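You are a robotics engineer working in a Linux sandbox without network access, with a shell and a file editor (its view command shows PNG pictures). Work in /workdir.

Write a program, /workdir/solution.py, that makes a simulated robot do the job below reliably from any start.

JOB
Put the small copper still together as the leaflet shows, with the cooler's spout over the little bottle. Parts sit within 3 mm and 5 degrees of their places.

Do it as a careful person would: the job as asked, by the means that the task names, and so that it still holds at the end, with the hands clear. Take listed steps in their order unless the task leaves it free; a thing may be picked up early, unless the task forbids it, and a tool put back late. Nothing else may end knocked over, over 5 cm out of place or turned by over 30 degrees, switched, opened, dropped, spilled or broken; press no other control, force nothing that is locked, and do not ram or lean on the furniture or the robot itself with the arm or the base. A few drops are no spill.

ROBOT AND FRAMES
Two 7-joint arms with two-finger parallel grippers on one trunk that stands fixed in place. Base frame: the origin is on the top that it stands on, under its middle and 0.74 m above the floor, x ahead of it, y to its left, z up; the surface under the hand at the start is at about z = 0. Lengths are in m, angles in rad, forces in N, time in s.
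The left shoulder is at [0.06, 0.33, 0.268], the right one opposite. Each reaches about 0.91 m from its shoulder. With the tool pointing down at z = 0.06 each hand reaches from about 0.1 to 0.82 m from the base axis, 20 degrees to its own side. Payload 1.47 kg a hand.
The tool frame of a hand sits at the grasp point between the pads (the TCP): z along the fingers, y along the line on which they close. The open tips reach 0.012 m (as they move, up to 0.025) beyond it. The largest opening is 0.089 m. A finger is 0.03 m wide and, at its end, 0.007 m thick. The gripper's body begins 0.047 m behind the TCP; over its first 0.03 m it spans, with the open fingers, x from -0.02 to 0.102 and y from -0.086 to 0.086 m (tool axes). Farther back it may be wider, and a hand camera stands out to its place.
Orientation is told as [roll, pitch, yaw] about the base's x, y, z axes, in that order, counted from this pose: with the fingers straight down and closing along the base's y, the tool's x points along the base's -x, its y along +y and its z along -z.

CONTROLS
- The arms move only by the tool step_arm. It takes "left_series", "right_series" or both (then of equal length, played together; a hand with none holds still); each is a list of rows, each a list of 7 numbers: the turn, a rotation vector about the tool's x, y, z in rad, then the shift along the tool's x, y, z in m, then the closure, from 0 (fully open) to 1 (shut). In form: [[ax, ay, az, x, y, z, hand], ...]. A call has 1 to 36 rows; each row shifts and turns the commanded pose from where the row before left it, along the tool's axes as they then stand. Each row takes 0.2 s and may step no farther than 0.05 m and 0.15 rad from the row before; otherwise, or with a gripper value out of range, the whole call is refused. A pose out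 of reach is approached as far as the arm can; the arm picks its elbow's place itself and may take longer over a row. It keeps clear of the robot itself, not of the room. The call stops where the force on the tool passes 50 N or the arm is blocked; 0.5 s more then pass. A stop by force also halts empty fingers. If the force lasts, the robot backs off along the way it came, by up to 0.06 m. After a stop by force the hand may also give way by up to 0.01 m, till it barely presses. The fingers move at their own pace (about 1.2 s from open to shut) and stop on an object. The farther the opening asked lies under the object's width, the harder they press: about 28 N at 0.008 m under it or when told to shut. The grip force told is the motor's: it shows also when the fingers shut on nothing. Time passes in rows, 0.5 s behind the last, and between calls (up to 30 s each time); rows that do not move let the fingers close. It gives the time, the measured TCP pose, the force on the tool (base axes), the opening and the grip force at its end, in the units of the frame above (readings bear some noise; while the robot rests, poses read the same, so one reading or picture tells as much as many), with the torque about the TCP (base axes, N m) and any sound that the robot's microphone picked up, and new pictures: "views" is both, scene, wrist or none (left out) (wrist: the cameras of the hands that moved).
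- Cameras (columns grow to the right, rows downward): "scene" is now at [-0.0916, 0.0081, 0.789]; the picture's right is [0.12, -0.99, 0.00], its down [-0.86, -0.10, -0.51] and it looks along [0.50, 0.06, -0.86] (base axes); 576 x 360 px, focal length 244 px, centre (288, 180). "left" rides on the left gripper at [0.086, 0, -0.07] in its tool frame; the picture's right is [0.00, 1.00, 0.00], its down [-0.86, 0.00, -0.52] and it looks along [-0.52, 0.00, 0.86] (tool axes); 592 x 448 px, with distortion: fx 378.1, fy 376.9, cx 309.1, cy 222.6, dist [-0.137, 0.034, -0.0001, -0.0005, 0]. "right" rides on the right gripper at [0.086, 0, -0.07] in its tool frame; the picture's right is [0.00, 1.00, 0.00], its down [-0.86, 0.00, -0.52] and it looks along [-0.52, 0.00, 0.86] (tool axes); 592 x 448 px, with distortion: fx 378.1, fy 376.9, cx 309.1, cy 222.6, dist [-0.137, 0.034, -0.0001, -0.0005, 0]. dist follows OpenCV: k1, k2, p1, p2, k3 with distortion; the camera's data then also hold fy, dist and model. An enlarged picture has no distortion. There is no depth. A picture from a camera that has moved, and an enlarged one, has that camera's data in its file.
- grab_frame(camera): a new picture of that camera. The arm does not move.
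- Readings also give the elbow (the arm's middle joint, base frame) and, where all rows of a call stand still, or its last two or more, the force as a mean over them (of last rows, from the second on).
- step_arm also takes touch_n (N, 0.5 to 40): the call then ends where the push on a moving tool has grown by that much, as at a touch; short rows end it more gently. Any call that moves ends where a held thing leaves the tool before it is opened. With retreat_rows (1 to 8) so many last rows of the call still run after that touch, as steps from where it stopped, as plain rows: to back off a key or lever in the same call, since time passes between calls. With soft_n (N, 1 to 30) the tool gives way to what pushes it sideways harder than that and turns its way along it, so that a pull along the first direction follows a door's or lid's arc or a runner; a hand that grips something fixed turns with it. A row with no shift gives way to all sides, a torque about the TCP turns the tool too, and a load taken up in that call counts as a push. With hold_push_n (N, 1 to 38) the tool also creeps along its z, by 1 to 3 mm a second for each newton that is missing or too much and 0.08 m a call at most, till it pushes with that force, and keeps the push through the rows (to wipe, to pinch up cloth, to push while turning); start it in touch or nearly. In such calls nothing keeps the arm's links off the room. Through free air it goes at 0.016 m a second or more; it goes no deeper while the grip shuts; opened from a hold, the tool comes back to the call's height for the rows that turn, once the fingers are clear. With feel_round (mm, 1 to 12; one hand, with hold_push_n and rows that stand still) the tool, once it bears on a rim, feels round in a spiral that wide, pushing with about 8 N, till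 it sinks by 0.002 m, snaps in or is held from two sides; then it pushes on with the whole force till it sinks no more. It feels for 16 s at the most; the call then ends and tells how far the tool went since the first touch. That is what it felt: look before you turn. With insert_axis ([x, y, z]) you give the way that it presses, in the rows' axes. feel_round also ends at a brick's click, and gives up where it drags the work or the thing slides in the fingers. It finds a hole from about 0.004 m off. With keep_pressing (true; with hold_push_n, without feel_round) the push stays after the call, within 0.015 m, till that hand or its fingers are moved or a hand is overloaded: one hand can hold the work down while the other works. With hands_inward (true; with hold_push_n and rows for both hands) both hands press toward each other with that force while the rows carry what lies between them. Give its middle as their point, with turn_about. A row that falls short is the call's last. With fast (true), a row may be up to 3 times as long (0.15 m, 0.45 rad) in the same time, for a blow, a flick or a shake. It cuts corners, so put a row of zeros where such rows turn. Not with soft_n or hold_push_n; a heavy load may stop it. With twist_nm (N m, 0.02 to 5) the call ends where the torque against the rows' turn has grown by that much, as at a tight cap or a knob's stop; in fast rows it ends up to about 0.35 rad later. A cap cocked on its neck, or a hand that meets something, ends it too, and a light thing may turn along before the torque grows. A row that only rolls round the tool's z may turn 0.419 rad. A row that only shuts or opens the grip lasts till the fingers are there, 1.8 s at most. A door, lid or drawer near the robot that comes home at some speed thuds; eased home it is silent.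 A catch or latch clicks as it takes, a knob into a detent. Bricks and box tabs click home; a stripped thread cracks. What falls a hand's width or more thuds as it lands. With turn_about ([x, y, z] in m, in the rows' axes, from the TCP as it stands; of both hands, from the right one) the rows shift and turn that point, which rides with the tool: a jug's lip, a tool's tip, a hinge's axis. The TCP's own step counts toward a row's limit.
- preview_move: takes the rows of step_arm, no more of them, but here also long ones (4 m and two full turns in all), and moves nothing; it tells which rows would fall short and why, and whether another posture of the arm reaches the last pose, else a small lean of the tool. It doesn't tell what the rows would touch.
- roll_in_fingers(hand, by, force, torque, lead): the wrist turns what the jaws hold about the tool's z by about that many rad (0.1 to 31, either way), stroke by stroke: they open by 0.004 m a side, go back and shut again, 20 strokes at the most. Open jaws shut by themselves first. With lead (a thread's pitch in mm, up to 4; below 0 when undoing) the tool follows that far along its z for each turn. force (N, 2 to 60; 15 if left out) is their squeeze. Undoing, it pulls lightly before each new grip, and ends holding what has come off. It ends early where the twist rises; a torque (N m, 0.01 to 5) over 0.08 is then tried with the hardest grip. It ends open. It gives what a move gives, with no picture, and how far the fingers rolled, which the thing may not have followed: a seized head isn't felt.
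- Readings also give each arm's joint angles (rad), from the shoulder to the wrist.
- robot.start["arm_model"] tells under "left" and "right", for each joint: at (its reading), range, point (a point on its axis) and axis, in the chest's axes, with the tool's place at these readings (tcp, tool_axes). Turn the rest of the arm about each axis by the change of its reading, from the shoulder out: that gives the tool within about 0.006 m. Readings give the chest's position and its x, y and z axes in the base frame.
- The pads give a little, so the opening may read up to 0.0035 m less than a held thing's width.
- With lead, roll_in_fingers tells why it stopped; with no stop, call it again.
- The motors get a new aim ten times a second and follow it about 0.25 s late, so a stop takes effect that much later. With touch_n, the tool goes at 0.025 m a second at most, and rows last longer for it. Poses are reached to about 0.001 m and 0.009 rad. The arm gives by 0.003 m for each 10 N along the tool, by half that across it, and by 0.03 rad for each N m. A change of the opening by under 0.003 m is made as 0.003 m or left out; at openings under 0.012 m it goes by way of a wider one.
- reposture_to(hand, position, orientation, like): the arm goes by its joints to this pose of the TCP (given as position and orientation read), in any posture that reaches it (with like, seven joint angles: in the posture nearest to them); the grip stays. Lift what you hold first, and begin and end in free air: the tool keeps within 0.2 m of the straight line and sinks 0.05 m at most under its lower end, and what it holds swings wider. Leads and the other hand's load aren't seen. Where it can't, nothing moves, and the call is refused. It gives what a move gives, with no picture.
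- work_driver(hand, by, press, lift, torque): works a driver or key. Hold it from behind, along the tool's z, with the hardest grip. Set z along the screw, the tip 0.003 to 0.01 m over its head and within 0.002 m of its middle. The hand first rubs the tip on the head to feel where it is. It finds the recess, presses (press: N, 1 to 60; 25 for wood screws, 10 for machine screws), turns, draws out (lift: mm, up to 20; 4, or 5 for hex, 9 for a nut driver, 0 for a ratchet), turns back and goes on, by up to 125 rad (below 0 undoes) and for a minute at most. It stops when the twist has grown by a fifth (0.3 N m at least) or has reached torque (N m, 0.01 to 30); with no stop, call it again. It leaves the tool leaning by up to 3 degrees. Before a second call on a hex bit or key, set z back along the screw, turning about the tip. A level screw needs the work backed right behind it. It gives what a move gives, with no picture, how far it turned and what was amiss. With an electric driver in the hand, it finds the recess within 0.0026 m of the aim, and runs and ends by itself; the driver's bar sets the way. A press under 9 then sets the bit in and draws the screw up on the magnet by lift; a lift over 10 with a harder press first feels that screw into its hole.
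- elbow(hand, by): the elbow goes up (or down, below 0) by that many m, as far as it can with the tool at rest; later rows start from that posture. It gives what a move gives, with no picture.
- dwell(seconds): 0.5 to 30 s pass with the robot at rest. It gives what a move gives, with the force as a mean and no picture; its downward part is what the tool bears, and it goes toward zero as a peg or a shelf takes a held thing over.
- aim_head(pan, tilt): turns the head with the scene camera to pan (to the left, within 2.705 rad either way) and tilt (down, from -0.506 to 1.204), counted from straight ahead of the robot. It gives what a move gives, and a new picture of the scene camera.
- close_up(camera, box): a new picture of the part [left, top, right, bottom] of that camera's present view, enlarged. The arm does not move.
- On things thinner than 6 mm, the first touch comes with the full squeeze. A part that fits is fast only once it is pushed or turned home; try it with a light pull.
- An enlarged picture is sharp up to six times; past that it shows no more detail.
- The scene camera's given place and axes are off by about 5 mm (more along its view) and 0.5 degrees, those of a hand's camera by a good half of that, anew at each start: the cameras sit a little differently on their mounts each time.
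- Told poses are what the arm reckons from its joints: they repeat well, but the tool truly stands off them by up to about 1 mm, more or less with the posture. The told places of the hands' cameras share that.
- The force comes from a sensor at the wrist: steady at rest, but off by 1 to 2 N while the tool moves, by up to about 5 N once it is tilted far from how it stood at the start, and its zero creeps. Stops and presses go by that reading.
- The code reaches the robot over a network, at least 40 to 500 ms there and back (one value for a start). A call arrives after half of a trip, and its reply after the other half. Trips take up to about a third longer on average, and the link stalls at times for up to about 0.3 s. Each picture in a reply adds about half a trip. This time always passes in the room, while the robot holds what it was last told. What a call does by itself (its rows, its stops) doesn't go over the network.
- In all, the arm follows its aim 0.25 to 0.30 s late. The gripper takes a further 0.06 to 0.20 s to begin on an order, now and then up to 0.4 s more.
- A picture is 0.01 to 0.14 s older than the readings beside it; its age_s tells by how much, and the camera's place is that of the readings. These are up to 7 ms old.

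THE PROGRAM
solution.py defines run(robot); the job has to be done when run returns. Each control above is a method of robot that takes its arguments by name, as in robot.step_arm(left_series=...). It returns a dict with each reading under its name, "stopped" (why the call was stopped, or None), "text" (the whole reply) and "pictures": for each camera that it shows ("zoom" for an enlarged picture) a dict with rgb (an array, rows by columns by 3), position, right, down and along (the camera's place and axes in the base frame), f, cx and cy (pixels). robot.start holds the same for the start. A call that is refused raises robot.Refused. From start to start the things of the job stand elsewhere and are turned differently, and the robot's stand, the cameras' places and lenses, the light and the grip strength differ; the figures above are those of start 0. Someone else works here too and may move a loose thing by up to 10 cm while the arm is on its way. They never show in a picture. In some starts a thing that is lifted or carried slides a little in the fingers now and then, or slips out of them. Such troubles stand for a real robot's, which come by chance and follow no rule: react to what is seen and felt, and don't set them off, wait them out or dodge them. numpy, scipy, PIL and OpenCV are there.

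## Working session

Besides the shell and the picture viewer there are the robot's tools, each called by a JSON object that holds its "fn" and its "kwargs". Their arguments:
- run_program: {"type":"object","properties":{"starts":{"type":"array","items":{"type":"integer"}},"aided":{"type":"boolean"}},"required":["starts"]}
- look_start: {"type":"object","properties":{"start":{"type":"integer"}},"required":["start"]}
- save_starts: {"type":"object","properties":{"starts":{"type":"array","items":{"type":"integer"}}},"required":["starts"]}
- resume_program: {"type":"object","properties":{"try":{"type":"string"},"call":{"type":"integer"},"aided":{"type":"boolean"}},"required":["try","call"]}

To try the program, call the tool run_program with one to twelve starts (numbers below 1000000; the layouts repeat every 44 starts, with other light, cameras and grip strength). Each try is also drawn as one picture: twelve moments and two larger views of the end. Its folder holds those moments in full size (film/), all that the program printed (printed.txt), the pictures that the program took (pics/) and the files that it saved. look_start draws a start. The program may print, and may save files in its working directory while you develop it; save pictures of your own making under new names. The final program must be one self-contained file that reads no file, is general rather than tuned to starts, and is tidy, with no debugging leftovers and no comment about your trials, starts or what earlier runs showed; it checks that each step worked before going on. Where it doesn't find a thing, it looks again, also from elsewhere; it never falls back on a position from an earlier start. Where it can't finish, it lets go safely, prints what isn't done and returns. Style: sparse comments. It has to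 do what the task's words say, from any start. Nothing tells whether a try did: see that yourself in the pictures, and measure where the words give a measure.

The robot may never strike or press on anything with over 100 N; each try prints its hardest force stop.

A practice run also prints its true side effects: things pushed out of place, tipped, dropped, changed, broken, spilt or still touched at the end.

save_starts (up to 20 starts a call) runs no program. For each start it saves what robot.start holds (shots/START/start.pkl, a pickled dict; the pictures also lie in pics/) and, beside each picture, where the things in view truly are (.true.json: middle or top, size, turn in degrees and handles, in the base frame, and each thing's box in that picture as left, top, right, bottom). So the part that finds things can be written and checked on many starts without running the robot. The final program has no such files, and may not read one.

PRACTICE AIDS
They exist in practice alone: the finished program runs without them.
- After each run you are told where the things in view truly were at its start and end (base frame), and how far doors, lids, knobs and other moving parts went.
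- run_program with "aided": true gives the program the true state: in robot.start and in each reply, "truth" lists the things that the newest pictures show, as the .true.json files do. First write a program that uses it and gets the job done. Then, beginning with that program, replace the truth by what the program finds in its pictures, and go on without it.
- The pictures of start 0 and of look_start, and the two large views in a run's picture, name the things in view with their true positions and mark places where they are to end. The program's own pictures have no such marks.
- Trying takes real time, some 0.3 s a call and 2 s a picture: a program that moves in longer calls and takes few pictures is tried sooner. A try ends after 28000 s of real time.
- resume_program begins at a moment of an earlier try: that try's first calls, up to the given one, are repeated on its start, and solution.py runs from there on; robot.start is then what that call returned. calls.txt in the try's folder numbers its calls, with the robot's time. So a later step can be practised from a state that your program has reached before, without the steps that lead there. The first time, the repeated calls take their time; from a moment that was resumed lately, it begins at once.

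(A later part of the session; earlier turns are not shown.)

```bash
cd /workdir && cat src/h_plan.py src/g_world.py
```

```text
# ---------------------------------------------------------------- planning grasps and routes

STANDOFF = 0.075
HEADROOM = 0.025  # for a part that slides down in the fingers on its way
SPINS = spin(np.radians(np.arange(0, 360, 15)))
LINE_OF_SIGHT = np.pad(spaced(CAMERA_IN_TOOL[:3, 3], 0.03 * UP, 0.012), ((0, 0), (0, 1)))


@dataclass
class Transfer:
    part: Part
    hand: str
    grasp: np.ndarray  # the tool's pose in the part's frame
    width: float
    goal: np.ndarray
    cost: float


def pad_placings(part, width, low, high, slant, depth):
    """Tool poses with the pads on a stretch of a part and their tips that far past its axis, the firmest first.

    Each comes with its cost, and with what it costs more while the part hangs sideways from the pads.
    """
    axes, line = rot([0, slant, 0]) @ DOWNWARD, np.outer(np.linspace(low, high, 41), UP)
    found = []
    for height in np.arange(low - 0.012, high + 0.0125, 0.002):
        pose = frame(height * UP - (fingertip(width) - depth) * axes[:, 2], axes)
        x, _, z = apply(inverse(pose), line).T
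        inset = np.minimum(0.015 - np.abs(x), 0.0225 - np.abs(fingertip(width) - 0.0225 - z))
        deepest = inset.max()
        touching = inset > min(0, deepest - 0.003)
        held = touching.mean() * (high - low)
        if held > 0.005 and deepest > (0.004 if depth > 0 else depth - 0.001):
            lever = np.linalg.norm(line[touching].mean(0) - part.body.middle)
            found.append((0.009 / held + (0.004 / min(deepest, 0.012) if deepest > 0.004 else 5 - 200 * deepest),
                          1.5 * lever / held, pose))
    return sorted(found, key=lambda option: option[0] + option[1] * np.sin(slant) ** 2 / 2)


@lru_cache(None)
def grasps(part):
    """Ways to hold a part, each at every spin about its axis: tool poses in its frame, openings and both costs."""
    found = []
    for (radius, low, high), slant in product(part.grips, np.radians(np.arange(-180, 180, 15))):
        width, kept = round(2 * radius, 4), []
        balls = np.concatenate([gripper(width).balls, CAMERA.balls])
        needed = balls[:, 3] + np.where(balls[:, 2] < -0.03, 5 * MM, -0.4 * MM)
        for depth in (0.013, 0.008, 0.004, 0.001, -0.14 * radius):
            before = len(kept)
            for cost, sideways, pose in pad_placings(part, width, low, high, slant, depth):
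                distinct = len(kept) < before + 3 and all(
                    np.linalg.norm(pose[:3, 3] - other) > (1.9 if i < before else 7) * MM
                    for i, other in enumerate(kept))
                if distinct and np.all(part.body.distance(apply(pose, balls[:, :3])) > needed):
                    kept.append(pose[:3, 3])
                    costs = np.full(len(SPINS), cost)
                    if not part.round:
                        tube = [(Shape(part.shape.solids[1]), np.eye(4))]
                        costs[clearance(carried(SPINS @ pose, hand_balls(width)), tube, 3 * MM) < 2 * MM] = np.inf
                    if part is COOLER:
                        eyes = apply(SPINS @ pose, CAMERA_IN_TOOL[None, :3, 3])[:, 0]
                        costs += 0.8 * ramp(np.abs(heading(eyes)), 1.8, 2.2) + 0.9 * (radius < 0.02)
                    found.append((SPINS @ pose, [width] * len(SPINS), costs, [sideways] * len(SPINS)))
    return tuple(map(np.array, zip(*found)))


def crosswise_grasps(part):
    """Like grasps, but closing along the part's z. They serve only to get a lying part out of a tight place."""
    found = []
    for (x, low, high), depth in product(part.spans, (0.005, 0.002, 0)):
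        width = round(high - low, 4)
        poses = backed(frame([x, 0, (low + high) / 2]) @ SPINS @ frame(axes=rot([np.pi / 2, 0, 0])),
                       fingertip(width) - depth)
        poses = np.array([poses, poses @ spin(np.pi)])
        gaps = clearance(carried(poses, gripper(width).balls), [(part.shape, np.eye(4))])
        found += [(tools, [width] * len(SPINS), np.where(gap > -0.5 * MM, 3 - 400 * depth, np.inf), 0 * gap)
                  for tools, gap in zip(poses, gaps)]
    return tuple(map(np.array, zip(*found)))


def backed(tools, distance):
    return tools @ frame(-distance * UP)


def lean_cost(tools):
    lean = angle_between(tools[..., :3, 2], -UP)
    return np.where(lean < 1.65, 0.8 * lean + 0.7 * lean ** 2, np.inf)


def detours(start, goal, floor, rolls):
    """Paths between two tool poses: above a floor, at many heights, bowed to either side or drawn off the robot."""
    ends = np.array([start, goal])
    sideways = unit(np.cross(UP, goal[:3, 3] - start[:3, 3]))
    heights = np.arange(max(ends[:, 2, 3].min(), floor), ends[:, 2, 3].max() + 0.3, 0.045)
    nearest = {0, 0.24 * (ends[:, 0, 3].min() < 0.22)}
    for height, x, bow, roll in product(heights, nearest, (0, 0.07, -0.07, 0.15, -0.15), rolls):
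        a, b = shifted(ends, np.maximum([x, -np.inf, height] - ends[:, :3, 3], 0))
        legs = glide(start, a), glide(a, b, roll, bow * sideways + abs(a[2, 3] - b[2, 3]) / np.pi * UP), glide(b, goal)
        yield np.concatenate([piece for leg in legs for piece in (leg, leg[-1:])])


class Planner:
    def __init__(self, rig, world):
        self.rig, self.world = rig, world
        self.setbacks = {part: [] for part in PARTS}

    def obstacles(self, hand, without=None):
        other, = set(HANDS) - {hand}
        return self.world.things(without) + [self.rig.arm_shape(other)] + [
            (shape, self.rig.tool(other)) for shape in (gripper(FULL_OPENING), CAMERA)]

    def arm_gap(self, hand, joints, things):
        arm = self.rig.arms[hand]
        return clearance(arm.balls(joints)[..., arm.link >= 3, :], things, 0.06)

    def strain(self, hand, tools, widths, things):
        """How awkward tool poses are to move into and out of; infinite where the hand or the arm can't be."""
        arm, cost, gaps = self.rig.arms[hand], np.full(len(tools), np.inf), np.full(len(tools), 0.012)
        for width, distance in product(np.unique(widths), (0, STANDOFF / 2, STANDOFF)):
            pick = (widths == width) & (gaps > 1.5 * MM)
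            balls = carried(backed(tools[pick], distance), hand_balls(width))
            gaps[pick] = np.minimum(gaps[pick], clearance(balls, things, 0.012))
        free = gaps > 1.5 * MM
        if free.any():
            tools, joints, worst = tools[free], HOME + [1, 0, 0, 0, 0, 0, 0], 0
            for poses, rounds in ((tools, 30), (backed(tools, STANDOFF), 6), (shifted(tools, 0.06 * UP), 6)):
                joints, reached = arm.solve(poses, joints, rounds, rounds - 3)
                slack = arm.slack(np.column_stack([joints[:, :6], wrap(joints[:, 6])]))
                gap = self.arm_gap(hand, joints, things)
                span = np.linalg.norm(backed(poses, 0.25)[:, :3, 3] - arm.shoulder, axis=-1)
                awkward = 2 * ramp(slack, 0.7, 0) ** 2 + 1.5 * ramp(gap, 0.06, 0) ** 2 + 2 * ramp(span, 0.4, 0.75) ** 2
                worst = np.maximum(worst, np.where(reached & (slack > 0.03) & (gap > 0.005), awkward, np.inf))
            sight = clearance(carried(shifted(tools, 0.04 * UP), LINE_OF_SIGHT), things, 0.012)
            cost[free] = worst + 0.003 / gaps[free] - 0.25 + 1.5 * ramp(sight, 0.012, 0)
        return cost

    def has_room(self, transfer, tool):
        """Whether the hand fits at a pose, and the arm can go straight there as it now stands."""
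        rig, hand = self.rig, transfer.hand
        track = rig.arms[hand].follow(glide(rig.tool(hand), tool), rig.joints(hand))
        things = self.obstacles(hand, transfer.part)
        return (track is not None and self.arm_gap(hand, track, things[len(ROBOT):]).min() > -8 * MM
                and clearance(carried(tool, hand_balls(transfer.width)), things) > -1 * MM)

    def opening(self, transfer, tool):
        """How wide the fingers may open on the way to a pose or back from it."""
        tools, things = backed(tool, np.linspace(0, STANDOFF, 4)[:, None]), self.obstacles(transfer.hand, transfer.part)
        for width in np.minimum(transfer.width + GAPE * np.array([2.5, 1.7]), FULL_OPENING):
            if clearance(carried(tools, gripper(width).balls), things).min() > 3 * MM:
                return width
        return transfer.width + GAPE

    def transfers(self, part, goals, any_spin, surcharges=0, ways=grasps):
        """Ways to take a part from where it is to one of the goal poses, about the easiest first."""
        held, widths, costs, sideways = ways(part)
        costs = costs + sideways * np.hypot(*self.world.poses[part][:2, 2])
        picks, places = self.world.poses[part] @ held, goals[:, None, None] @ held
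        for width, pick in self.setbacks[part]:
            alike = np.sum(picks[..., :3, :3] * pick[:3, :3], axis=(-1, -2)) > 2.6
            near = np.linalg.norm(picks[..., :3, 3] - pick[:3, 3], axis=-1) < 0.04
            costs = costs + near * (0.5 * (widths == width) + 2.5 * alike)
        before, after = np.nonzero(np.eye(len(SPINS)) + any_spin)
        turn = angle_between(picks[..., :3, 1][:, before], places[..., :3, 1][:, :, after])
        hope = (costs + lean_cost(picks))[:, before] + lean_cost(places)[:, :, after] + 0.08 * turn
        hope += np.reshape(surcharges, (-1, 1, 1))
        strains = {hand: (np.full(picks.shape[:-2], np.nan), np.full(places.shape[:-2], np.nan)) for hand in HANDS}
        offered = -np.inf
        for bound in hope.min() + np.array([0.7, 1.6, 3, np.inf]):
            goal, style, pair = np.nonzero(hope < bound)
            totals = []
            for hand, known in strains.items():
                total = hope[goal, style, pair]
                for tools, strain, index in zip((picks, places), known,
                                                ((style, before[pair]), (goal, style, after[pair]))):
                    new = np.zeros(strain.shape, bool)
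                    new[tuple(axis[total < np.inf] for axis in index)] = True
                    new &= np.isnan(strain)
                    strain[new] = self.strain(hand, tools[new], np.broadcast_to(widths, new.shape)[new],
                                              self.obstacles(hand, part))
                    total = total + np.nan_to_num(strain[index], nan=np.inf, posinf=np.inf)
                totals.append(total)
            totals = np.array(totals)
            sides, chosen = np.nonzero((totals >= offered) & (totals < bound))
            for side, i in sorted(zip(sides, chosen), key=lambda at: totals[at]):
                yield Transfer(part, list(HANDS)[side], held[style[i], before[pair[i]]], widths[style[i], 0],
                               goals[goal[i]] @ SPINS[after[pair[i]] - before[pair[i]]], totals[side, i])
            offered = bound

    def raised(self, hand, part, pose, headroom=0):
        """How far a part must rise from a pose to be free of everything, and some headroom if there's space for it."""
        rises, things = np.arange(0.03, 0.125, 0.005), self.obstacles(hand, part)
        free, higher = (clearance(carried(shifted(pose, np.outer(rises + more, UP)), part.shape.balls), things, 0.018)
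                        for more in (0, headroom))
        return (rises + headroom * (higher > 6 * MM))[free.argmax()] * UP

    def ways_out(self, hand, goal):
        """Short straight paths that keep clear of things and lead up or toward a goal, the best first."""
        arm, tool, joints = self.rig.arms[hand], self.rig.tool(hand), self.rig.joints(hand)
        things, balls = self.obstacles(hand), hand_balls(self.rig.width(hand))
        ends = shifted(tool, 0.07 * lattice([0, -1, 1], [0, -1, 1], [0, 1]).reshape(-1, 3))
        costs = np.linalg.norm((ends[:, :3, 3] - goal) * [1, 1, 3], axis=-1)
        for end in ends[np.argsort(costs)[:np.sum(costs < costs[0])]]:
            path = np.array([tool, *glide(tool, end, pitch=0.015)])
            track = arm.follow(path, joints)
            if track is not None and all(gaps.min() > min(gaps[0], 0.025) - 3 * MM for gaps in (
                    clearance(carried(path, balls), things), self.arm_gap(hand, track, things[len(ROBOT):]))):
                yield path[1:]

    def routes(self, hand, joints, stops, width, part=None, grasp=None):
        """Paths between the first two stops that keep clear of things, from which the arm can go straight on through
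        the other stops. Each comes with that way on and the joints at its end.

        Roomy ones come first, and among those the low and short ones, so that a part wouldn't fall far.
        """
        arm, things, (start, goal) = self.rig.arms[hand], self.obstacles(hand, part), stops[:2]
        onward = np.concatenate([goal[None], *map(glide, stops[1:], stops[2:])])
        balls = [gripper(width).balls, CAMERA.balls] + ([carried(inverse(grasp), part.shape.balls)] if part else [])
        balls = np.concatenate(balls)
        first, last = clearance(carried(np.array([start, goal]), balls), things) - 3 * MM
        tracks = {roll: arm.follow(glide(start, goal, roll), joints) for roll in (0, 2 * np.pi, -2 * np.pi)}
        rolls = [roll for roll, track in tracks.items() if track is None or arm.slack(track[-1]) > -0.5]
        paths = sorted(detours(start, goal, 0 if part else 0.2, rolls), key=lambda path: path[:, 2, 3].sum())
        gaps, tried = np.full(len(paths), np.inf), 0
        for margin in np.minimum([0.025, 0.007], min(first, max(last, -2 * MM))):
            for i, path in enumerate(paths):
                for poses in (path[2::6], halved(path)):
                    if gaps[i] >= margin:
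                        gaps[i] = min(gaps[i], clearance(carried(poses, balls), things).min())
                if gaps[i] >= margin and tried < 40:
                    gaps[i], tried, track = -np.inf, tried + 1, arm.follow([*path, *onward], joints)
                    if track is not None and arm.slack(track[3:]).min() >= 0:
                        room = self.arm_gap(hand, track, self.world.things(part)[len(ROBOT):])
                        there = room[len(path):].min()
                        if there > 3 * MM and room.min() > min(0.03, room[0], there) - 3 * MM:
                            yield path, onward, track[-1]

    def placing(self, transfer, goal, headroom=HEADROOM):
        """The tool's stops for putting a part at a goal: above it, at it and drawn back."""
        place, rise = goal @ transfer.grasp, self.raised(transfer.hand, transfer.part, goal, headroom)
        return shifted(place, rise), place, backed(place, STANDOFF)

    def rehearse(self, transfer):
        """The path to the part, if the arm can take it there and on to its goal, and whether it can take it at all."""
        part, hand, width, rig = transfer.part, transfer.hand, transfer.width, self.rig
        taking = self.placing(transfer, self.world.poses[part], 0)[::-1]
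        for path, onward, joints in islice(self.routes(hand, rig.joints(hand), [rig.tool(hand), *taking],
                                                       min(width + GAPE, FULL_OPENING)), 3):
< truncated lines 250-384 >
...found = list(ROBOT)
        if self.board is not None:
            found += [(STAND, self.stand)] + [(shape, self.board) for shape in (FURNITURE, BOARD, HOLDER)]
        if self.leaflet is not None:
            found += [(LEAFLET_FACE, self.leaflet @ LEAFLET_LEAN), (LEAFLET_BACK, self.leaflet)]
        return found + [(part.shape, pose) for part, pose in self.poses.items() if part is not without]

    def in_front(self, part):
        return [(STAND, self.stand), (HOLDER, self.board)] + [
            (other.shape, pose) for other, pose in self.poses.items() if other is not part]

    def ground(self, points):
        height = np.zeros(points.shape[:-1])
        for (low, high), pose in ((BOARD.bounds, self.board), (STAND.solids[0].bounds, self.stand)):
            local = apply(inverse(pose), points)[..., :2]
            height[np.all((local > low[:2]) & (local < high[:2]), -1)] = high[2]
        return height

    def seat(self, part):
        return self.stand @ SEATS[part]

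    def misfit(self, part):
        """How far a part is from its seat, as a share of what is allowed."""
        if part not in self.poses:
            return np.inf
        pose, seat = self.poses[part], self.seat(part)
        gap = np.linalg.norm(apply(pose, part.shape.middle) - apply(seat, part.shape.middle))
        angle = angle_between(pose[:3, 2], UP) if part.round else apart(pose, seat)[1]
        return max(gap / ALLOWED_GAP, angle / ALLOWED_ANGLE)

    def is_covered(self, part):
        """Whether the next part of the stack sits on this one."""
        return any(below is part and self.misfit(above) < 2 for above, below in BENEATH.items())

    def in_the_way(self, part):
        """The part that must be moved first so that this one can be lifted and lowered onto its seat."""
        rises = np.outer(np.arange(0.004, 0.06, 0.008), UP)
        swept = carried(np.concatenate([shifted(pose, rises) for pose in (self.poses[part], self.seat(part))]),
                        part.shape.balls)
        for other in reversed(PARTS):
            if other is not part and other in self.poses and (
                    PARTS.index(other) > PARTS.index(part) or self.misfit(other) > 2):
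                if clearance(swept, [(other.shape, self.poses[other])]).min() < -1 * MM:
                    return self.in_the_way(other) or other if self.misfit(other) < 2 else other
        return None

    def lose(self, part):
        pose = self.poses.pop(part)
        self.matches.pop(part, None)
        self.former[part] = [old for old in self.former[part] if apart(old, pose)[0] > 0.02] + [pose]
        return pose

    def is_gone(self, part, view):
        """Whether a distant view shows a part's place, and matches its pose badly or worse than before."""
        (score,), (shown,) = likeness(part, part.shape, self.poses[part][None], [view], 2, self.in_front(part))
        score *= 1 + 0.25 / max(shown, 0.4)
        return shown > 0.4 and score < max(0.6, self.matches.setdefault(part, score) - 0.22)

    def find_stand(self, view):
        plate = lattice(np.linspace(-50, 50, 3), np.linspace(-104, 104, 5), [PLATE_TOP]).reshape(-1, 3) * MM
        border = np.array([(x, y, BOARD_TOP) for x in (-85, -45, 0, 45, 95) for y in (-140, -95, 0, 95, 140)
                           if abs(x) > 70 or abs(y) > 120]) * MM
        cup, well = (np.array([[*spot, z]]) * MM + 0.018 * around(np.arange(6.0))
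                     for spot, z in ((CUP, 128), (FIRE_WELL, PLATE_TOP)))
        light = np.log((view.smooth(2.0).mean(-1) + 8) / (np.median(view.rgb) + 8))
        paints = view.paints()
        probes = [(plate, light, -1), (border, light, 1), (cup, paints["b"], 0.5), (well, paints["k"], 0.3)]
        anew = not (self.poses or any(self.former.values()))
        yaws = np.arange(0, 2 * np.pi, 0.06) if anew else heading(self.stand[:3, 0]) + np.arange(-1, 1, 0.06)
        pose, _ = best_placing(view, probes, np.arange(0.18, 0.5, 0.008), np.arange(-0.25, 0.3, 0.008), yaws)
        spread, reaches = [6 * MM, 6 * MM, 0, 0, 0, 0.04], [0.016, 0.008, 0.004, 0.002]
        pose, (support,) = max((fit_pose(STAND, pose @ spin(turn), [view], spread, reaches) for turn in (-0.1, 0, 0.1)),
                               key=lambda fit: fit[1][0])
        if support > 0.3:
            self.stand, self.board = pose, pose if anew else self.board
        return support > 0.3

    def stand_is_there(self, view):
        pose, (support,) = fit_pose(STAND, self.stand, [view], [2 * MM, 2 * MM, 0, 0, 0, 0.01], [6 * MM, 3 * MM],
                                    self.in_front(None)[1:])
        return support > 0.33 and np.all(np.less(apart(pose, self.stand), (2.5 * MM, 0.025)))

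    def find_leaflet(self, view):
        def border(inset):
            foot = [(0, y, inset) for y in np.linspace(-0.2, 0.2, 12)]
            sides = [(0, side * (0.21 - inset), z) for side in (-1, 1) for z in np.linspace(0.01, 0.16, 6)]
            return apply(LEAFLET_LEAN, foot + sides)

        white = view.paints()["p"]
        pose, score = best_placing(view, [(border(6 * MM), white, 1), (border(-8 * MM), white, -1)],
                                   np.arange(0.3, 0.7, 0.005), np.arange(-0.5, 0.5, 0.005), np.arange(-0.5, 0.5, 0.025))
        if score > 0.35:
            self.leaflet = pose
        return score > 0.35

    def calibrate(self, views, mount):
        """Fits the stand's pose, the offset between the arms and the seats of the cameras to views from all round."""
        def placed(x):
            stand = self.stand @ frame(x[:3], rot(x[3] * UP))
            return (stand, stand if self.board is self.stand else self.board,
                    {camera: (offset + HANDS.get(camera, 0) * np.array([*x[4:6], 0]), seat @ nudge(x[6 + 6 * i:]))
                     for i, (camera, (offset, seat)) in enumerate(mount.items())})

        def sights(x):
            stand, board, mounts = placed(x)
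            others = [(STAND, stand), *self.in_front(None)[1:]]
            return [(view.remounted(mounts), shape, pose, others[skip:])
                    for view in views for shape, pose, skip in ((STAND, stand, 1), (BOARD, board, 0))]

        errors = np.append([MM, MM], np.outer([1, 1, 2], [3 * MM, 3 * MM, 4.5 * MM, 0.005, 0.005, 0.005]))
        x, support = align(sights, [6 * MM, 6 * MM, 0.3 * MM, 0.008, *0.66 * errors],
                           [0.022, 0.014, 0.008, 0.004, 0.002, 0.001], [0.05, 0.05, 0.3 * MM, 0.1, *errors])
        good = min(np.median(support[::2]), np.median(support[1::2])) > 0.3
        if good:
            self.stand, self.board, mounts = placed(x)
            mount.update(mounts)
        return good

    def is_free(self, part, pose):
        return clearance(carried(pose, part.body.balls), self.things()) > -8 * MM

    def candidates(self, part, views, spots):
        """The likeliest few poses of a part that differ: near some spots, its seat, or where it has been."""
        def ranked(found):
            return sorted([(score - oddness(pose), pose) for score, pose in found if self.is_free(part, pose)],
                          key=lambda find: -find[0])

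        found = [find for spot in spots for find in search_near(part, spot, views, self.ground, self.random)]
        guesses = [*self.former[part][-3:], self.seat(part)] if self.former[part] else []
        for score, pose in ranked(found)[:2]:
            if score < 0.7 or pose[2, 2] < 0.98:
                guesses += [pose, end_for_end(part, pose)]
        found += [find for guess in guesses for find in search_about(part, guess, views, self.random)]
        found = ranked([(score, end_for_end(part, pose) if part is DRUM and pose[2, 2] < 0 else pose)
                        for score, pose in found])
        chosen = []
        for score, pose in found:
            if score > max(0.4, found[0][0] - 0.2) and all(
                    np.linalg.norm(pose[:3, 3] - other[:3, 3]) > 8 * MM for other in chosen):
                chosen.append(pose)
        return chosen[:4]

    def search(self, parts, views, changes, bar):
        """Looks for parts where colours or changes hint at them. Of two that claim a place the better match gets it."""
        views = [view.masked((Shape(STAND.solids[1]), self.stand)) for view in views]
        finds = []
        for part in parts:
            taken = [(other.shape, pose) for other, pose in self.poses.items()]
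            taken += [(other.shape, pose) for merit, other, pose in finds if merit > 1.3]
            spots = [spot for spot in (*changes, *hints(part, views, 12, TABLE + self.board[:2, 3]))
                     if clearance(np.array([[*spot[:2], 0.03, 0]]), taken) > 0.003]
            for pose in self.candidates(part, views, spots[:7 + len(changes) // 2]):
                self.poses[part] = self.spout_found(part, pose, views, np.arange(0, 360, 4))
                support = self.refine(part, views, 2 * MM)
                pose = self.poses.pop(part)
                (score,), _ = likeness(part, figure(part), pose[None], views, 2)
                finds.append((score + support @ support / (support.sum() + 0.1) - oddness(pose), part, pose))
        for merit, part, pose in sorted(finds, key=lambda find: -find[0]):
            if merit > bar and part not in self.poses and self.is_free(part, pose):
                flipped = end_for_end(part, pose)
                if part is DRUM and hole_likeness(flipped, views) > hole_likeness(pose, views) * 1.3 ** pose[2, 2]:
                    pose = flipped
                self.poses[part] = pose
        for part in reversed(PARTS):
            if part in parts and part not in self.poses and self.is_covered(part):
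                self.poses[part] = self.seat(part)

    def spout_found(self, part, pose, views, degrees=np.arange(-24, 25)):
        """The pose, spun to where the views show the spout if the part has one. A fit may catch just one edge of it."""
        if part is not COOLER:
            return pose
        poses = pose @ spin(np.radians(degrees))
        free = clearance(carried(poses, part.shape.balls), self.things(part)) > -4 * MM
        scores = [spout_likeness(turned, views) for turned in poses]
        return poses[np.argmax(scores + 1.0 * free + 0.04 * (degrees == 0))]

    def refine(self, part, views, slack):
        """Fits a part's pose to views, from where it is thought to be. Returns how well each then matches."""
        pose, others = self.poses[part], self.in_front(part)
        turn = 0.7 * slack / part.shape.radius
        spread = np.array([slack] * 3 + [turn, turn, 0 if part.round else turn])
        reaches = [3 * slack, 1.5 * slack, 2 * MM, 1 * MM]
        free, support = fit_pose(part.shape, pose, views, spread, reaches, others, 3 * spread,
                                 pose @ frame(part.body.middle))
        self.poses[part], bar = free, 0.7 * support.mean()
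        spread *= [1, 1, 0, 0, 0, 1]
        for level in (self.levelled(part, free), self.levelled(part, pose)):
            if level is not None:
                level, backing = fit_pose(part.shape, level, views, spread, reaches[1:], others, 3 * spread)
                if backing.mean() > bar or self.poses[part][2, 3] < level[2, 3]:
                    self.poses[part], support, bar = level, backing, backing.mean()
        self.poses[part] = self.spout_found(part, self.poses[part], views)
        return support

    def levelled(self, part, pose):
        """The pose set square on the seat or the ground, if that is about how it stands. Pictures tell depth poorly."""
        seat = self.seat(part)
        floor = seat[2, 3] if apart(pose, seat)[0] < 8 * MM else self.ground(pose[None, :3, 3])[0]
        up = pose[:3, :3] @ seat[2, :3]
        if angle_between(up, UP) < 0.07 and abs(pose[2, 3] - floor) < 6 * MM:
            return frame([*pose[:2, 3], floor], swing(up, UP) @ pose[:3, :3])
        return None

    def gauge(self, part, tool, grasp, views):
        """The grasp as views show it, and how well that matches. The part may slide and swing between the pads."""
        pose, others = tool @ inverse(grasp), self.in_front(part)
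        axis, pads = pose[:3, 2], apply(grasp, 0.012 * UP)
        across = unit(np.cross(axis, np.cross(tool[:3, 1], axis)))
        pivot = frame(pose[:3, 3] + pads[2] * axis, np.column_stack([np.cross(across, axis), across, axis]))
        within = inverse(pivot) @ pose
        slips = lattice(np.arange(-15, 16, 3) * MM, np.arange(-2.2, 2.21, 0.1), np.arange(-36, 37, 3) * MM)
        slid = pivot @ frame(axes=rot(slips.reshape(-1, 3) * [0, 1, 0])) @ frame(slips.reshape(-1, 3) * [1, 0, 1])
        scores = likeness(part, figure(part), slid @ within, views, 8)[0].reshape(slips.shape[:3])
        peaks = np.flatnonzero(scores == maximum_filter(scores, 5))
        fits = []
        for start, slack in ((pivot, 2 * MM), *product(slid[peaks[np.argsort(-scores.flat[peaks])[:2]]], [3 * MM])):
            spread = np.array([slack, 1 * MM, slack, 0.02, 25 * slack, 0 if part.round else 25 * slack])
            fitted, support = fit_pose(part.shape, start @ within, views, spread,
                                       [3 * slack, 1.5 * slack, 2 * MM, 1 * MM], others, spread, start)
            counts = np.array([len(visible_edges(view, part.shape, fitted, others, 300)[0]) for view in views])
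            support = support @ (counts + 5) / (counts.sum() + 40)
            (score,), _ = likeness(part, figure(part), fitted[None], views, 4, others)
            fits.append((support + 0.5 * score + 0.1 * (start is pivot), fitted, support))
        _, fitted, support = max(fits, key=lambda fit: fit[0])
        return inverse(self.spout_found(part, fitted, views)) @ tool, support

    def sight_seat(self, part, view, lenience):
        """Where to aim a part, from where a view shows the thing that bears it.

        With a lenience under 1 the aim stays nearer to the true seat, so that play doesn't add up along the stack.
        """
        if part is PIPE:
            ends = [apply(self.poses[below], below.body.bounds[1] * UP) * lenience
                    + self.seat(below)[:3, 3] * (1 - lenience) for below in (HEAD, COOLER)]
            return pipe_between(np.array([*ends[0][:2], self.seat(PIPE)[2, 3] - SHORT_LEG]), ends[1])
        shape, pose, nominal = STAND, self.stand, self.stand
        if part in (BOILER, COLUMN, HEAD):
            below = BENEATH[part]
            shape, pose, nominal = below.shape, self.poses[below], self.seat(below)
        spread = np.array([1.5, 1.5, 0.4, 0, 0, 0]) * MM
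        fitted, (support,) = fit_pose(shape, pose, [view], spread, [4 * MM, 2 * MM, 1 * MM],
                                      [thing for thing in self.in_front(part) if thing[0] is not shape], spread)
        top = shape.bounds[1] * UP
        offset = apply(fitted if support > 0.3 else pose, top) - apply(nominal, top)
        return shifted(self.seat(part), offset * [1, 1, 0] * (1 if shape is STAND else lenience))
```

{"fn": "run_program", "kwargs": {"starts": [88,56,58,60,61,64,66,67], "aided": true}}

```text
start 88: the program ran to its end; ended at 960 s after 407 calls; force stops 0; side effects: none; picture: runs/032_start88/film.png
truly, at the start (base frame, m): spirit burner middle [0.528, 0.315, 0.017], turned 97.0 degrees; fire drum middle [0.223, 0.342, 0.035], turned 36.0 degrees; copper boiler middle [0.512, 0.156, 0.048], turned -85.0 degrees; brass lavender column middle [0.477, 0.056, 0.038], turned 112.0 degrees; copper onion head middle [0.328, -0.201, 0.049], turned 138.0 degrees; little bottle middle [0.2, -0.256, 0.014], turned 87.0 degrees; copper cooler middle [0.313, -0.3, 0.06], turned -90.0 degrees; swan neck pipe middle [0.44, -0.235, 0.061], turned -90.0 degrees; still leaflet middle [0.619, -0.303, 0.133], turned -88.0 degrees; still stand middle [0.355, 0.015, 0.072], turned -90.0 degrees; still board middle [0.365, 0.015, 0.032], turned -90.0 degrees
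truly, at the end (base frame, m): spirit burner middle [0.359, 0.075, 0.04], turned -146.0 degrees; fire drum middle [0.36, 0.075, 0.052], turned -98.0 degrees; copper boiler middle [0.36, 0.074, 0.112], turned -73.0 degrees; brass lavender column middle [0.361, 0.075, 0.168], turned 112.0 degrees; copper onion head middle [0.361, 0.075, 0.219], turned 141.0 degrees; little bottle middle [0.32, -0.055, 0.054], turned -129.0 degrees; copper cooler middle [0.36, -0.055, 0.17], turned -90.0 degrees; swan neck pipe middle [0.37, 0.01, 0.251], turned -83.0 degrees
truly, parts that move: fruit cabinet fifth third drawer slides from 0 (shut) to 296 (open) mm: 0 at the start, 0 to 0 on the way, 0 at the end
The still is assembled.

start 56: the program ran to its end; ended at 591 s after 285 calls; force stops 0; side effects: none; picture: runs/032_start56/film.png
truly, at the start (base frame, m): spirit burner middle [0.265, 0.321, 0.034], turned -173.0 degrees; copper boiler middle [0.405, 0.313, 0.054], turned 69.0 degrees; brass lavender column middle [0.409, 0.447, 0.038], turned 36.0 degrees; copper onion head middle [0.28, -0.076, 0.049], turned -163.0 degrees; little bottle middle [0.17, -0.121, 0.03], turned -20.0 degrees; copper cooler middle [0.263, -0.2, 0.06], turned -90.0 degrees; swan neck pipe middle [0.39, -0.135, 0.061], turned -90.0 degrees; still leaflet middle [0.564, -0.148, 0.133], turned -90.0 degrees; still stand middle [0.305, 0.115, 0.072], turned -90.0 degrees; still board middle [0.315, 0.115, 0.032], turned -90.0 degrees; egg timer dial middle [0.85, 0.338, 0.184], turned to 0.0 degrees (shut 0.0, open 300.0)
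truly, at the end (base frame, m): fire drum middle [0.311, 0.175, 0.052], turned -130.0 degrees; copper boiler middle [0.31, 0.174, 0.112], turned 66.0 degrees; brass lavender column middle [0.31, 0.175, 0.168], turned 35.0 degrees; copper onion head middle [0.31, 0.175, 0.219], turned -173.0 degrees; little bottle middle [0.27, 0.045, 0.054], turned -21.0 degrees; copper cooler middle [0.31, 0.045, 0.17], turned -89.0 degrees; swan neck pipe middle [0.318, 0.11, 0.251], turned -82.0 degrees
truly, parts that move: egg timer dial turns from 0 (shut) to 300 (open) degrees: 0 at the start, 0 to 0 on the way, 0 at the end; fruit cabinet fifth third drawer slides from 0 (shut) to 296 (open) mm: 0 at the start, 0 to 0 on the way, 0 at the end
The still is assembled.

start 58: the program ran to its end; ended at 721 s after 325 calls; force stops 0; side effects: none; picture: runs/032_start58/film.png
truly, at the start (base frame, m): spirit burner middle [0.25, 0.275, 0.034], turned 44.0 degrees; fire drum middle [0.179, 0.419, 0.034], turned -20.0 degrees; copper boiler middle [0.462, 0.207, 0.048], turned -10.0 degrees; brass lavender column middle [0.348, 0.378, 0.038], turned -23.0 degrees; copper onion head middle [0.428, 0.105, 0.049], turned 76.0 degrees; little bottle middle [0.171, -0.222, 0.03], turned -55.0 degrees; copper cooler middle [0.263, -0.25, 0.06], turned -90.0 degrees; swan neck pipe middle [0.39, -0.185, 0.061], turned -90.0 degrees; still leaflet middle [0.578, -0.258, 0.133], turned -89.0 degrees; still stand middle [0.305, 0.065, 0.072], turned -90.0 degrees; still board middle [0.315, 0.065, 0.032], turned -90.0 degrees
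truly, at the end (base frame, m): fire drum middle [0.31, 0.125, 0.052], turned 6.0 degrees; copper boiler middle [0.309, 0.124, 0.112], turned 45.0 degrees; brass lavender column middle [0.31, 0.125, 0.168], turned -25.0 degrees; copper onion head middle [0.309, 0.126, 0.219], turned 85.0 degrees; little bottle middle [0.268, -0.006, 0.054], turned 88.0 degrees; copper cooler middle [0.31, -0.004, 0.17], turned -90.0 degrees; swan neck pipe middle [0.317, 0.061, 0.251], turned -82.0 degrees
truly, parts that move: egg timer dial turns from 0 (shut) to 300 (open) degrees: 0 at the start, 0 to 0 on the way, 0 at the end; fruit cabinet fifth third drawer slides from 0 (shut) to 296 (open) mm: 0 at the start, 0 to 0 on the way, 0 at the end
The still is assembled.

start 60: the program ran to its end; ended at 767 s after 308 calls; force stops 0; side effects: none; picture: runs/032_start60/film.png
truly, at the start (base frame, m): spirit burner middle [0.415, 0.097, 0.034], turned -64.0 degrees; fire drum middle [0.195, 0.371, 0.035], turned -54.0 degrees; copper boiler middle [0.391, 0.281, 0.054], turned 37.0 degrees; brass lavender column middle [0.249, 0.197, 0.038], turned 148.0 degrees; copper onion head middle [0.099, -0.061, 0.024], turned 142.0 degrees; little bottle middle [0.258, -0.222, 0.042], turned 25.0 degrees; copper cooler middle [0.263, -0.3, 0.06], turned -90.0 degrees; swan neck pipe middle [0.39, -0.235, 0.061], turned -90.0 degrees; still stand middle [0.305, 0.015, 0.072], turned -90.0 degrees; still board middle [0.315, 0.015, 0.032], turned -90.0 degrees; still leaflet middle [0.566, -0.285, 0.133], turned -89.0 degrees
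truly, at the end (base frame, m): spirit burner middle [0.31, 0.075, 0.04], turned -73.0 degrees; fire drum middle [0.31, 0.076, 0.052], turned -60.0 degrees; copper boiler middle [0.31, 0.075, 0.112], turned 37.0 degrees; brass lavender column middle [0.31, 0.075, 0.168], turned 148.0 degrees; copper onion head middle [0.31, 0.075, 0.219], turned -105.0 degrees; little bottle middle [0.269, -0.055, 0.054], turned 59.0 degrees; copper cooler middle [0.31, -0.055, 0.17], turned -91.0 degrees; swan neck pipe middle [0.318, 0.01, 0.251], turned -83.0 degrees
truly, parts that move: fruit cabinet fifth third drawer slides from 0 (shut) to 296 (open) mm: 0 at the start, 0 to 0 on the way, 0 at the end
The still is assembled.

start 61: the program ran to its end; ended at 646 s after 290 calls; force stops 0; side effects: none; picture: runs/032_start61/film.png
truly, at the start (base frame, m): spirit burner middle [0.277, 0.277, 0.034], turned 102.0 degrees; fire drum middle [0.157, 0.242, 0.028], turned -65.0 degrees; copper boiler middle [0.342, 0.155, 0.054], turned 170.0 degrees; brass lavender column middle [0.427, 0.262, 0.038], turned 42.0 degrees; copper onion head middle [0.207, -0.205, 0.049], turned 137.0 degrees; little bottle middle [0.261, -0.281, 0.042], turned -139.0 degrees; copper cooler middle [0.263, -0.35, 0.06], turned -90.0 degrees; swan neck pipe middle [0.39, -0.285, 0.061], turned -90.0 degrees; still leaflet middle [0.57, -0.302, 0.133], turned -86.0 degrees; still stand middle [0.305, -0.035, 0.072], turned -90.0 degrees; still board middle [0.315, -0.035, 0.032], turned -90.0 degrees
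truly, at the end (base frame, m): spirit burner middle [0.31, 0.024, 0.04], turned 99.0 degrees; fire drum middle [0.31, 0.024, 0.052], turned 178.0 degrees; copper boiler middle [0.31, 0.023, 0.112], turned 170.0 degrees; brass lavender column middle [0.309, 0.024, 0.168], turned 46.0 degrees; copper onion head middle [0.309, 0.023, 0.219], turned 128.0 degrees; little bottle middle [0.27, -0.105, 0.054], turned -52.0 degrees; copper cooler middle [0.311, -0.105, 0.17], turned -90.0 degrees; swan neck pipe middle [0.319, -0.041, 0.251], turned -82.0 degrees
truly, parts that move: fruit cabinet fifth third drawer slides from 0 (shut) to 296 (open) mm: 0 at the start, 0 to 0 on the way, 0 at the end
The still is assembled.

start 64: the program ran to its end; ended at 624 s after 287 calls; force stops 0; side effects: none; picture: runs/032_start64/film.png
truly, at the start (base frame, m): spirit burner middle [0.198, 0.085, 0.034], turned -127.0 degrees; fire drum middle [0.215, 0.445, 0.035], turned 3.0 degrees; copper boiler middle [0.462, 0.26, 0.048], turned -61.0 degrees; brass lavender column middle [0.33, 0.318, 0.038], turned 87.0 degrees; copper onion head middle [0.199, -0.119, 0.049], turned -173.0 degrees; little bottle middle [0.162, -0.191, 0.03], turned 101.0 degrees; copper cooler middle [0.263, -0.25, 0.06], turned -90.0 degrees; swan neck pipe middle [0.39, -0.185, 0.061], turned -90.0 degrees; still leaflet middle [0.575, -0.266, 0.133], turned -88.0 degrees; still stand middle [0.305, 0.065, 0.072], turned -90.0 degrees; still board middle [0.315, 0.065, 0.032], turned -90.0 degrees
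truly, at the end (base frame, m): fire drum middle [0.31, 0.125, 0.052], turned -28.0 degrees; copper boiler middle [0.31, 0.124, 0.112], turned -23.0 degrees; brass lavender column middle [0.309, 0.125, 0.168], turned 80.0 degrees; copper onion head middle [0.309, 0.125, 0.219], turned -179.0 degrees; little bottle middle [0.269, -0.005, 0.054], turned -121.0 degrees; copper cooler middle [0.31, -0.004, 0.17], turned -90.0 degrees; swan neck pipe middle [0.317, 0.06, 0.251], turned -83.0 degrees
truly, parts that move: egg timer dial turns from 0 (shut) to 300 (open) degrees: 0 at the start, 0 to 0 on the way, 0 at the end; fruit cabinet fifth third drawer slides from 0 (shut) to 296 (open) mm: 0 at the start, 0 to 0 on the way, 0 at the end
The still is assembled.

start 66: the program ran to its end; ended at 761 s after 333 calls; force stops 0; side effects: none; picture: runs/032_start66/film.png
truly, at the start (base frame, m): spirit burner middle [0.246, 0.143, 0.034], turned -144.0 degrees; fire drum middle [0.249, 0.282, 0.04], turned 12.0 degrees; copper boiler middle [0.489, 0.175, 0.054], turned 93.0 degrees; brass lavender column middle [0.425, 0.315, 0.038], turned -90.0 degrees; copper onion head middle [0.146, -0.15, 0.024], turned -143.0 degrees; little bottle middle [0.26, -0.225, 0.042], turned 82.0 degrees; copper cooler middle [0.346, -0.17, 0.06], turned 30.0 degrees; swan neck pipe middle [0.44, -0.235, 0.061], turned -90.0 degrees; still stand middle [0.355, 0.015, 0.072], turned -90.0 degrees; still board middle [0.365, 0.015, 0.032], turned -90.0 degrees; still leaflet middle [0.62, -0.278, 0.133], turned -87.0 degrees
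truly, at the end (base frame, m): spirit burner middle [0.361, 0.075, 0.04], turned -146.0 degrees; fire drum middle [0.36, 0.075, 0.052], turned 13.0 degrees; copper boiler middle [0.361, 0.075, 0.112], turned 90.0 degrees; brass lavender column middle [0.361, 0.076, 0.168], turned -92.0 degrees; copper onion head middle [0.361, 0.076, 0.219], turned -104.0 degrees; little bottle middle [0.319, -0.056, 0.054], turned 93.0 degrees; copper cooler middle [0.361, -0.055, 0.17], turned -90.0 degrees; swan neck pipe middle [0.369, 0.01, 0.251], turned -83.0 degrees
truly, parts that move: fruit cabinet fifth third drawer slides from 0 (shut) to 296 (open) mm: 0 at the start, 0 to 0 on the way, 0 at the end
The still is assembled.

start 67: the program ran to its end; ended at 511 s after 242 calls; force stops 0; side effects: none; picture: runs/032_start67/film.png
truly, at the start (base frame, m): spirit burner middle [0.21, 0.267, 0.034], turned 34.0 degrees; fire drum middle [0.205, 0.375, 0.04], turned 119.0 degrees; copper boiler middle [0.363, 0.27, 0.054], turned 156.0 degrees; brass lavender column middle [0.428, 0.373, 0.038], turned 174.0 degrees; copper onion head middle [0.255, -0.105, 0.049], turned -90.0 degrees; little bottle middle [0.172, -0.185, 0.03], turned -111.0 degrees; copper cooler middle [0.263, -0.25, 0.06], turned -90.0 degrees; swan neck pipe middle [0.39, -0.185, 0.061], turned -90.0 degrees; still leaflet middle [0.566, -0.246, 0.133], turned -92.0 degrees; still stand middle [0.305, 0.065, 0.072], turned -90.0 degrees; still board middle [0.315, 0.065, 0.032], turned -90.0 degrees
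truly, at the end (base frame, m): spirit burner middle [0.31, 0.126, 0.04], turned 27.0 degrees; fire drum middle [0.309, 0.125, 0.052], turned 109.0 degrees; copper boiler middle [0.31, 0.125, 0.112], turned 158.0 degrees; brass lavender column middle [0.311, 0.125, 0.168], turned 167.0 degrees; copper onion head middle [0.311, 0.124, 0.219], turned -85.0 degrees; little bottle middle [0.27, -0.005, 0.054], turned -107.0 degrees; copper cooler middle [0.309, -0.005, 0.17], turned -90.0 degrees; swan neck pipe middle [0.318, 0.06, 0.251], turned -83.0 degrees
truly, parts that move: fruit cabinet fifth third drawer slides from 0 (shut) to 296 (open) mm: 0 at the start, 0 to 0 on the way, 0 at the end; egg timer dial turns from 0 (shut) to 300 (open) degrees: 0 at the start, 0 to 0 on the way, 0 at the end
The still is assembled.
```

```bash
cd /workdir && for s in 88 56 58 60 61 64 66 67; do echo "== $s"; grep -E "REPOST|TRAVEL|STOP|NOTE|STAGING|False|lost|NOT|None|MISFITS|lower (inf|[0-9][0-9])|MOVED|GONE" runs/032_start$s/log.txt | grep -v TOUCH | cut -c1-200; done
```

```text
== 88
 413  26 PLAN burner 166s l w35 c8.4 pick (513 314 38) lean 16 to 162 cam 10 place (400 269 49) lean 15 to -90 cam 90 STAGING burner
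 524  49 PLAN burner 28s l w35 c4.8 pick (399 295 43) lean 61 to 90 cam -91 place (442 316 45) lean 30 to -105 cam -105 STAGING burner
 627  80 stock STAND 0.62 0.2 pipe 0.99 cool 1.07 bott 1.18 head 1.13 colu 1.01 boil 0.85 drum 1.22 burn 0.07 GONE | undone 8
 673  80 PLAN burner 46s l w35 c5.7 pick (399 207 45) lean 19 to 99 cam 125 place (370 285 40) lean 75 to 90 cam -90 STAGING burner
1410 211 PLAN bottle 174s l w28 c8.5 pick (199 -252 35) lean 13 to 94 cam 178 place (400 269 47) lean 0 to 64 cam 45 STAGING bottle
1554 236 PLAN bottle 25s l w28 c3.8 pick (406 270 47) lean 30 to 44 cam 45 place (430 215 46) lean 60 to 90 cam -90 STAGING bottle
1915 329 MISFITS 0.18 0.16 0.30 0.28 0.29 0.41 0.15 0.46
== 56
 691 135 stock STAND 0.54 0.4 pipe 0.83 cool 1.00 bott 0.95 head 0.08 GONE colu 0.91 | undone 4
1045 224 MISFITS 0.44 0.32 0.34 0.25 0.22 0.15 0.27 0.13
== 58
 622 116       STOP step_arm stopped in row 6 (left hand): the held thing left the tool
 622 116   TRAVEL FAILED left (309 125 320) lean 0 to -180 cam 60 [-0.6 -0.3  1.1  2.2  0.3  1.1  1.4]
 644 122 PUT head False misfit inf lost
 760 151       STOP step_arm stopped in row 3 (left hand): the held thing left the tool
 760 151   TRAVEL FAILED left (309 125 278) lean 0 to -180 cam -30 [-0.6 -0.   1.2  2.4  0.   0.7  0.1]
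 829 168 PUT head False misfit 66.51 [ 102.9  -15.2 -170.3] mm [0.  0.  5.5] deg
1189 257 MISFITS 0.23 0.46 0.38 0.31 0.07 0.39 0.32 0.25
== 60
 809 107 PLAN head 174s l w58 c10.6 pick (108 -68 44) lean 23 to -75 cam -172 place (367 253 55) lean 33 to -66 cam 82 STAGING head
 947 131 PUT head True misfit inf lost
1417 242 MISFITS 0.17 0.29 0.26 0.30 0.13 0.10 0.08 0.13
== 61
 418  56 stock STAND 0.61 0.4 pipe 0.98 cool 0.96 bott 1.04 head 1.10 colu 1.04 boil 1.03 drum 1.06 burn 0.03 GONE | undone 8
1173 229 MISFITS 0.14 0.05 0.46 0.30 0.40 0.14 0.25 0.20
== 64
 620 118 stock STAND 0.52 0.3 pipe 0.91 cool 0.89 bott 1.06 head 1.05 colu 0.01 GONE boil 1.08 | undone 5
1084 226 MISFITS 0.44 0.56 0.41 0.18 0.10 0.12 0.33 0.16
== 66
 254  26   found bottle NOT
 463  71 stock STAND 0.55 0.1 pipe 0.85 cool 1.01 bott 0.81 head 0.79 colu 1.11 boil 0.93 drum 1.21 burn 0.11 GONE | undone 8
1039 195 PUT bottle False misfit 0.78 [-0.3 -2.3  0. ] mm [ 0.  -0.  -0.1] deg
1078 203 MISFITS 0.05 0.14 0.38 0.51 0.34 0.35 53.07 105.98
1292 253 MISFITS 0.05 0.14 0.39 0.35 0.30 0.36 0.24 0.07
== 67
 941 194 MISFITS 0.49 0.30 0.06 0.19 0.28 0.26 0.25 0.18
```

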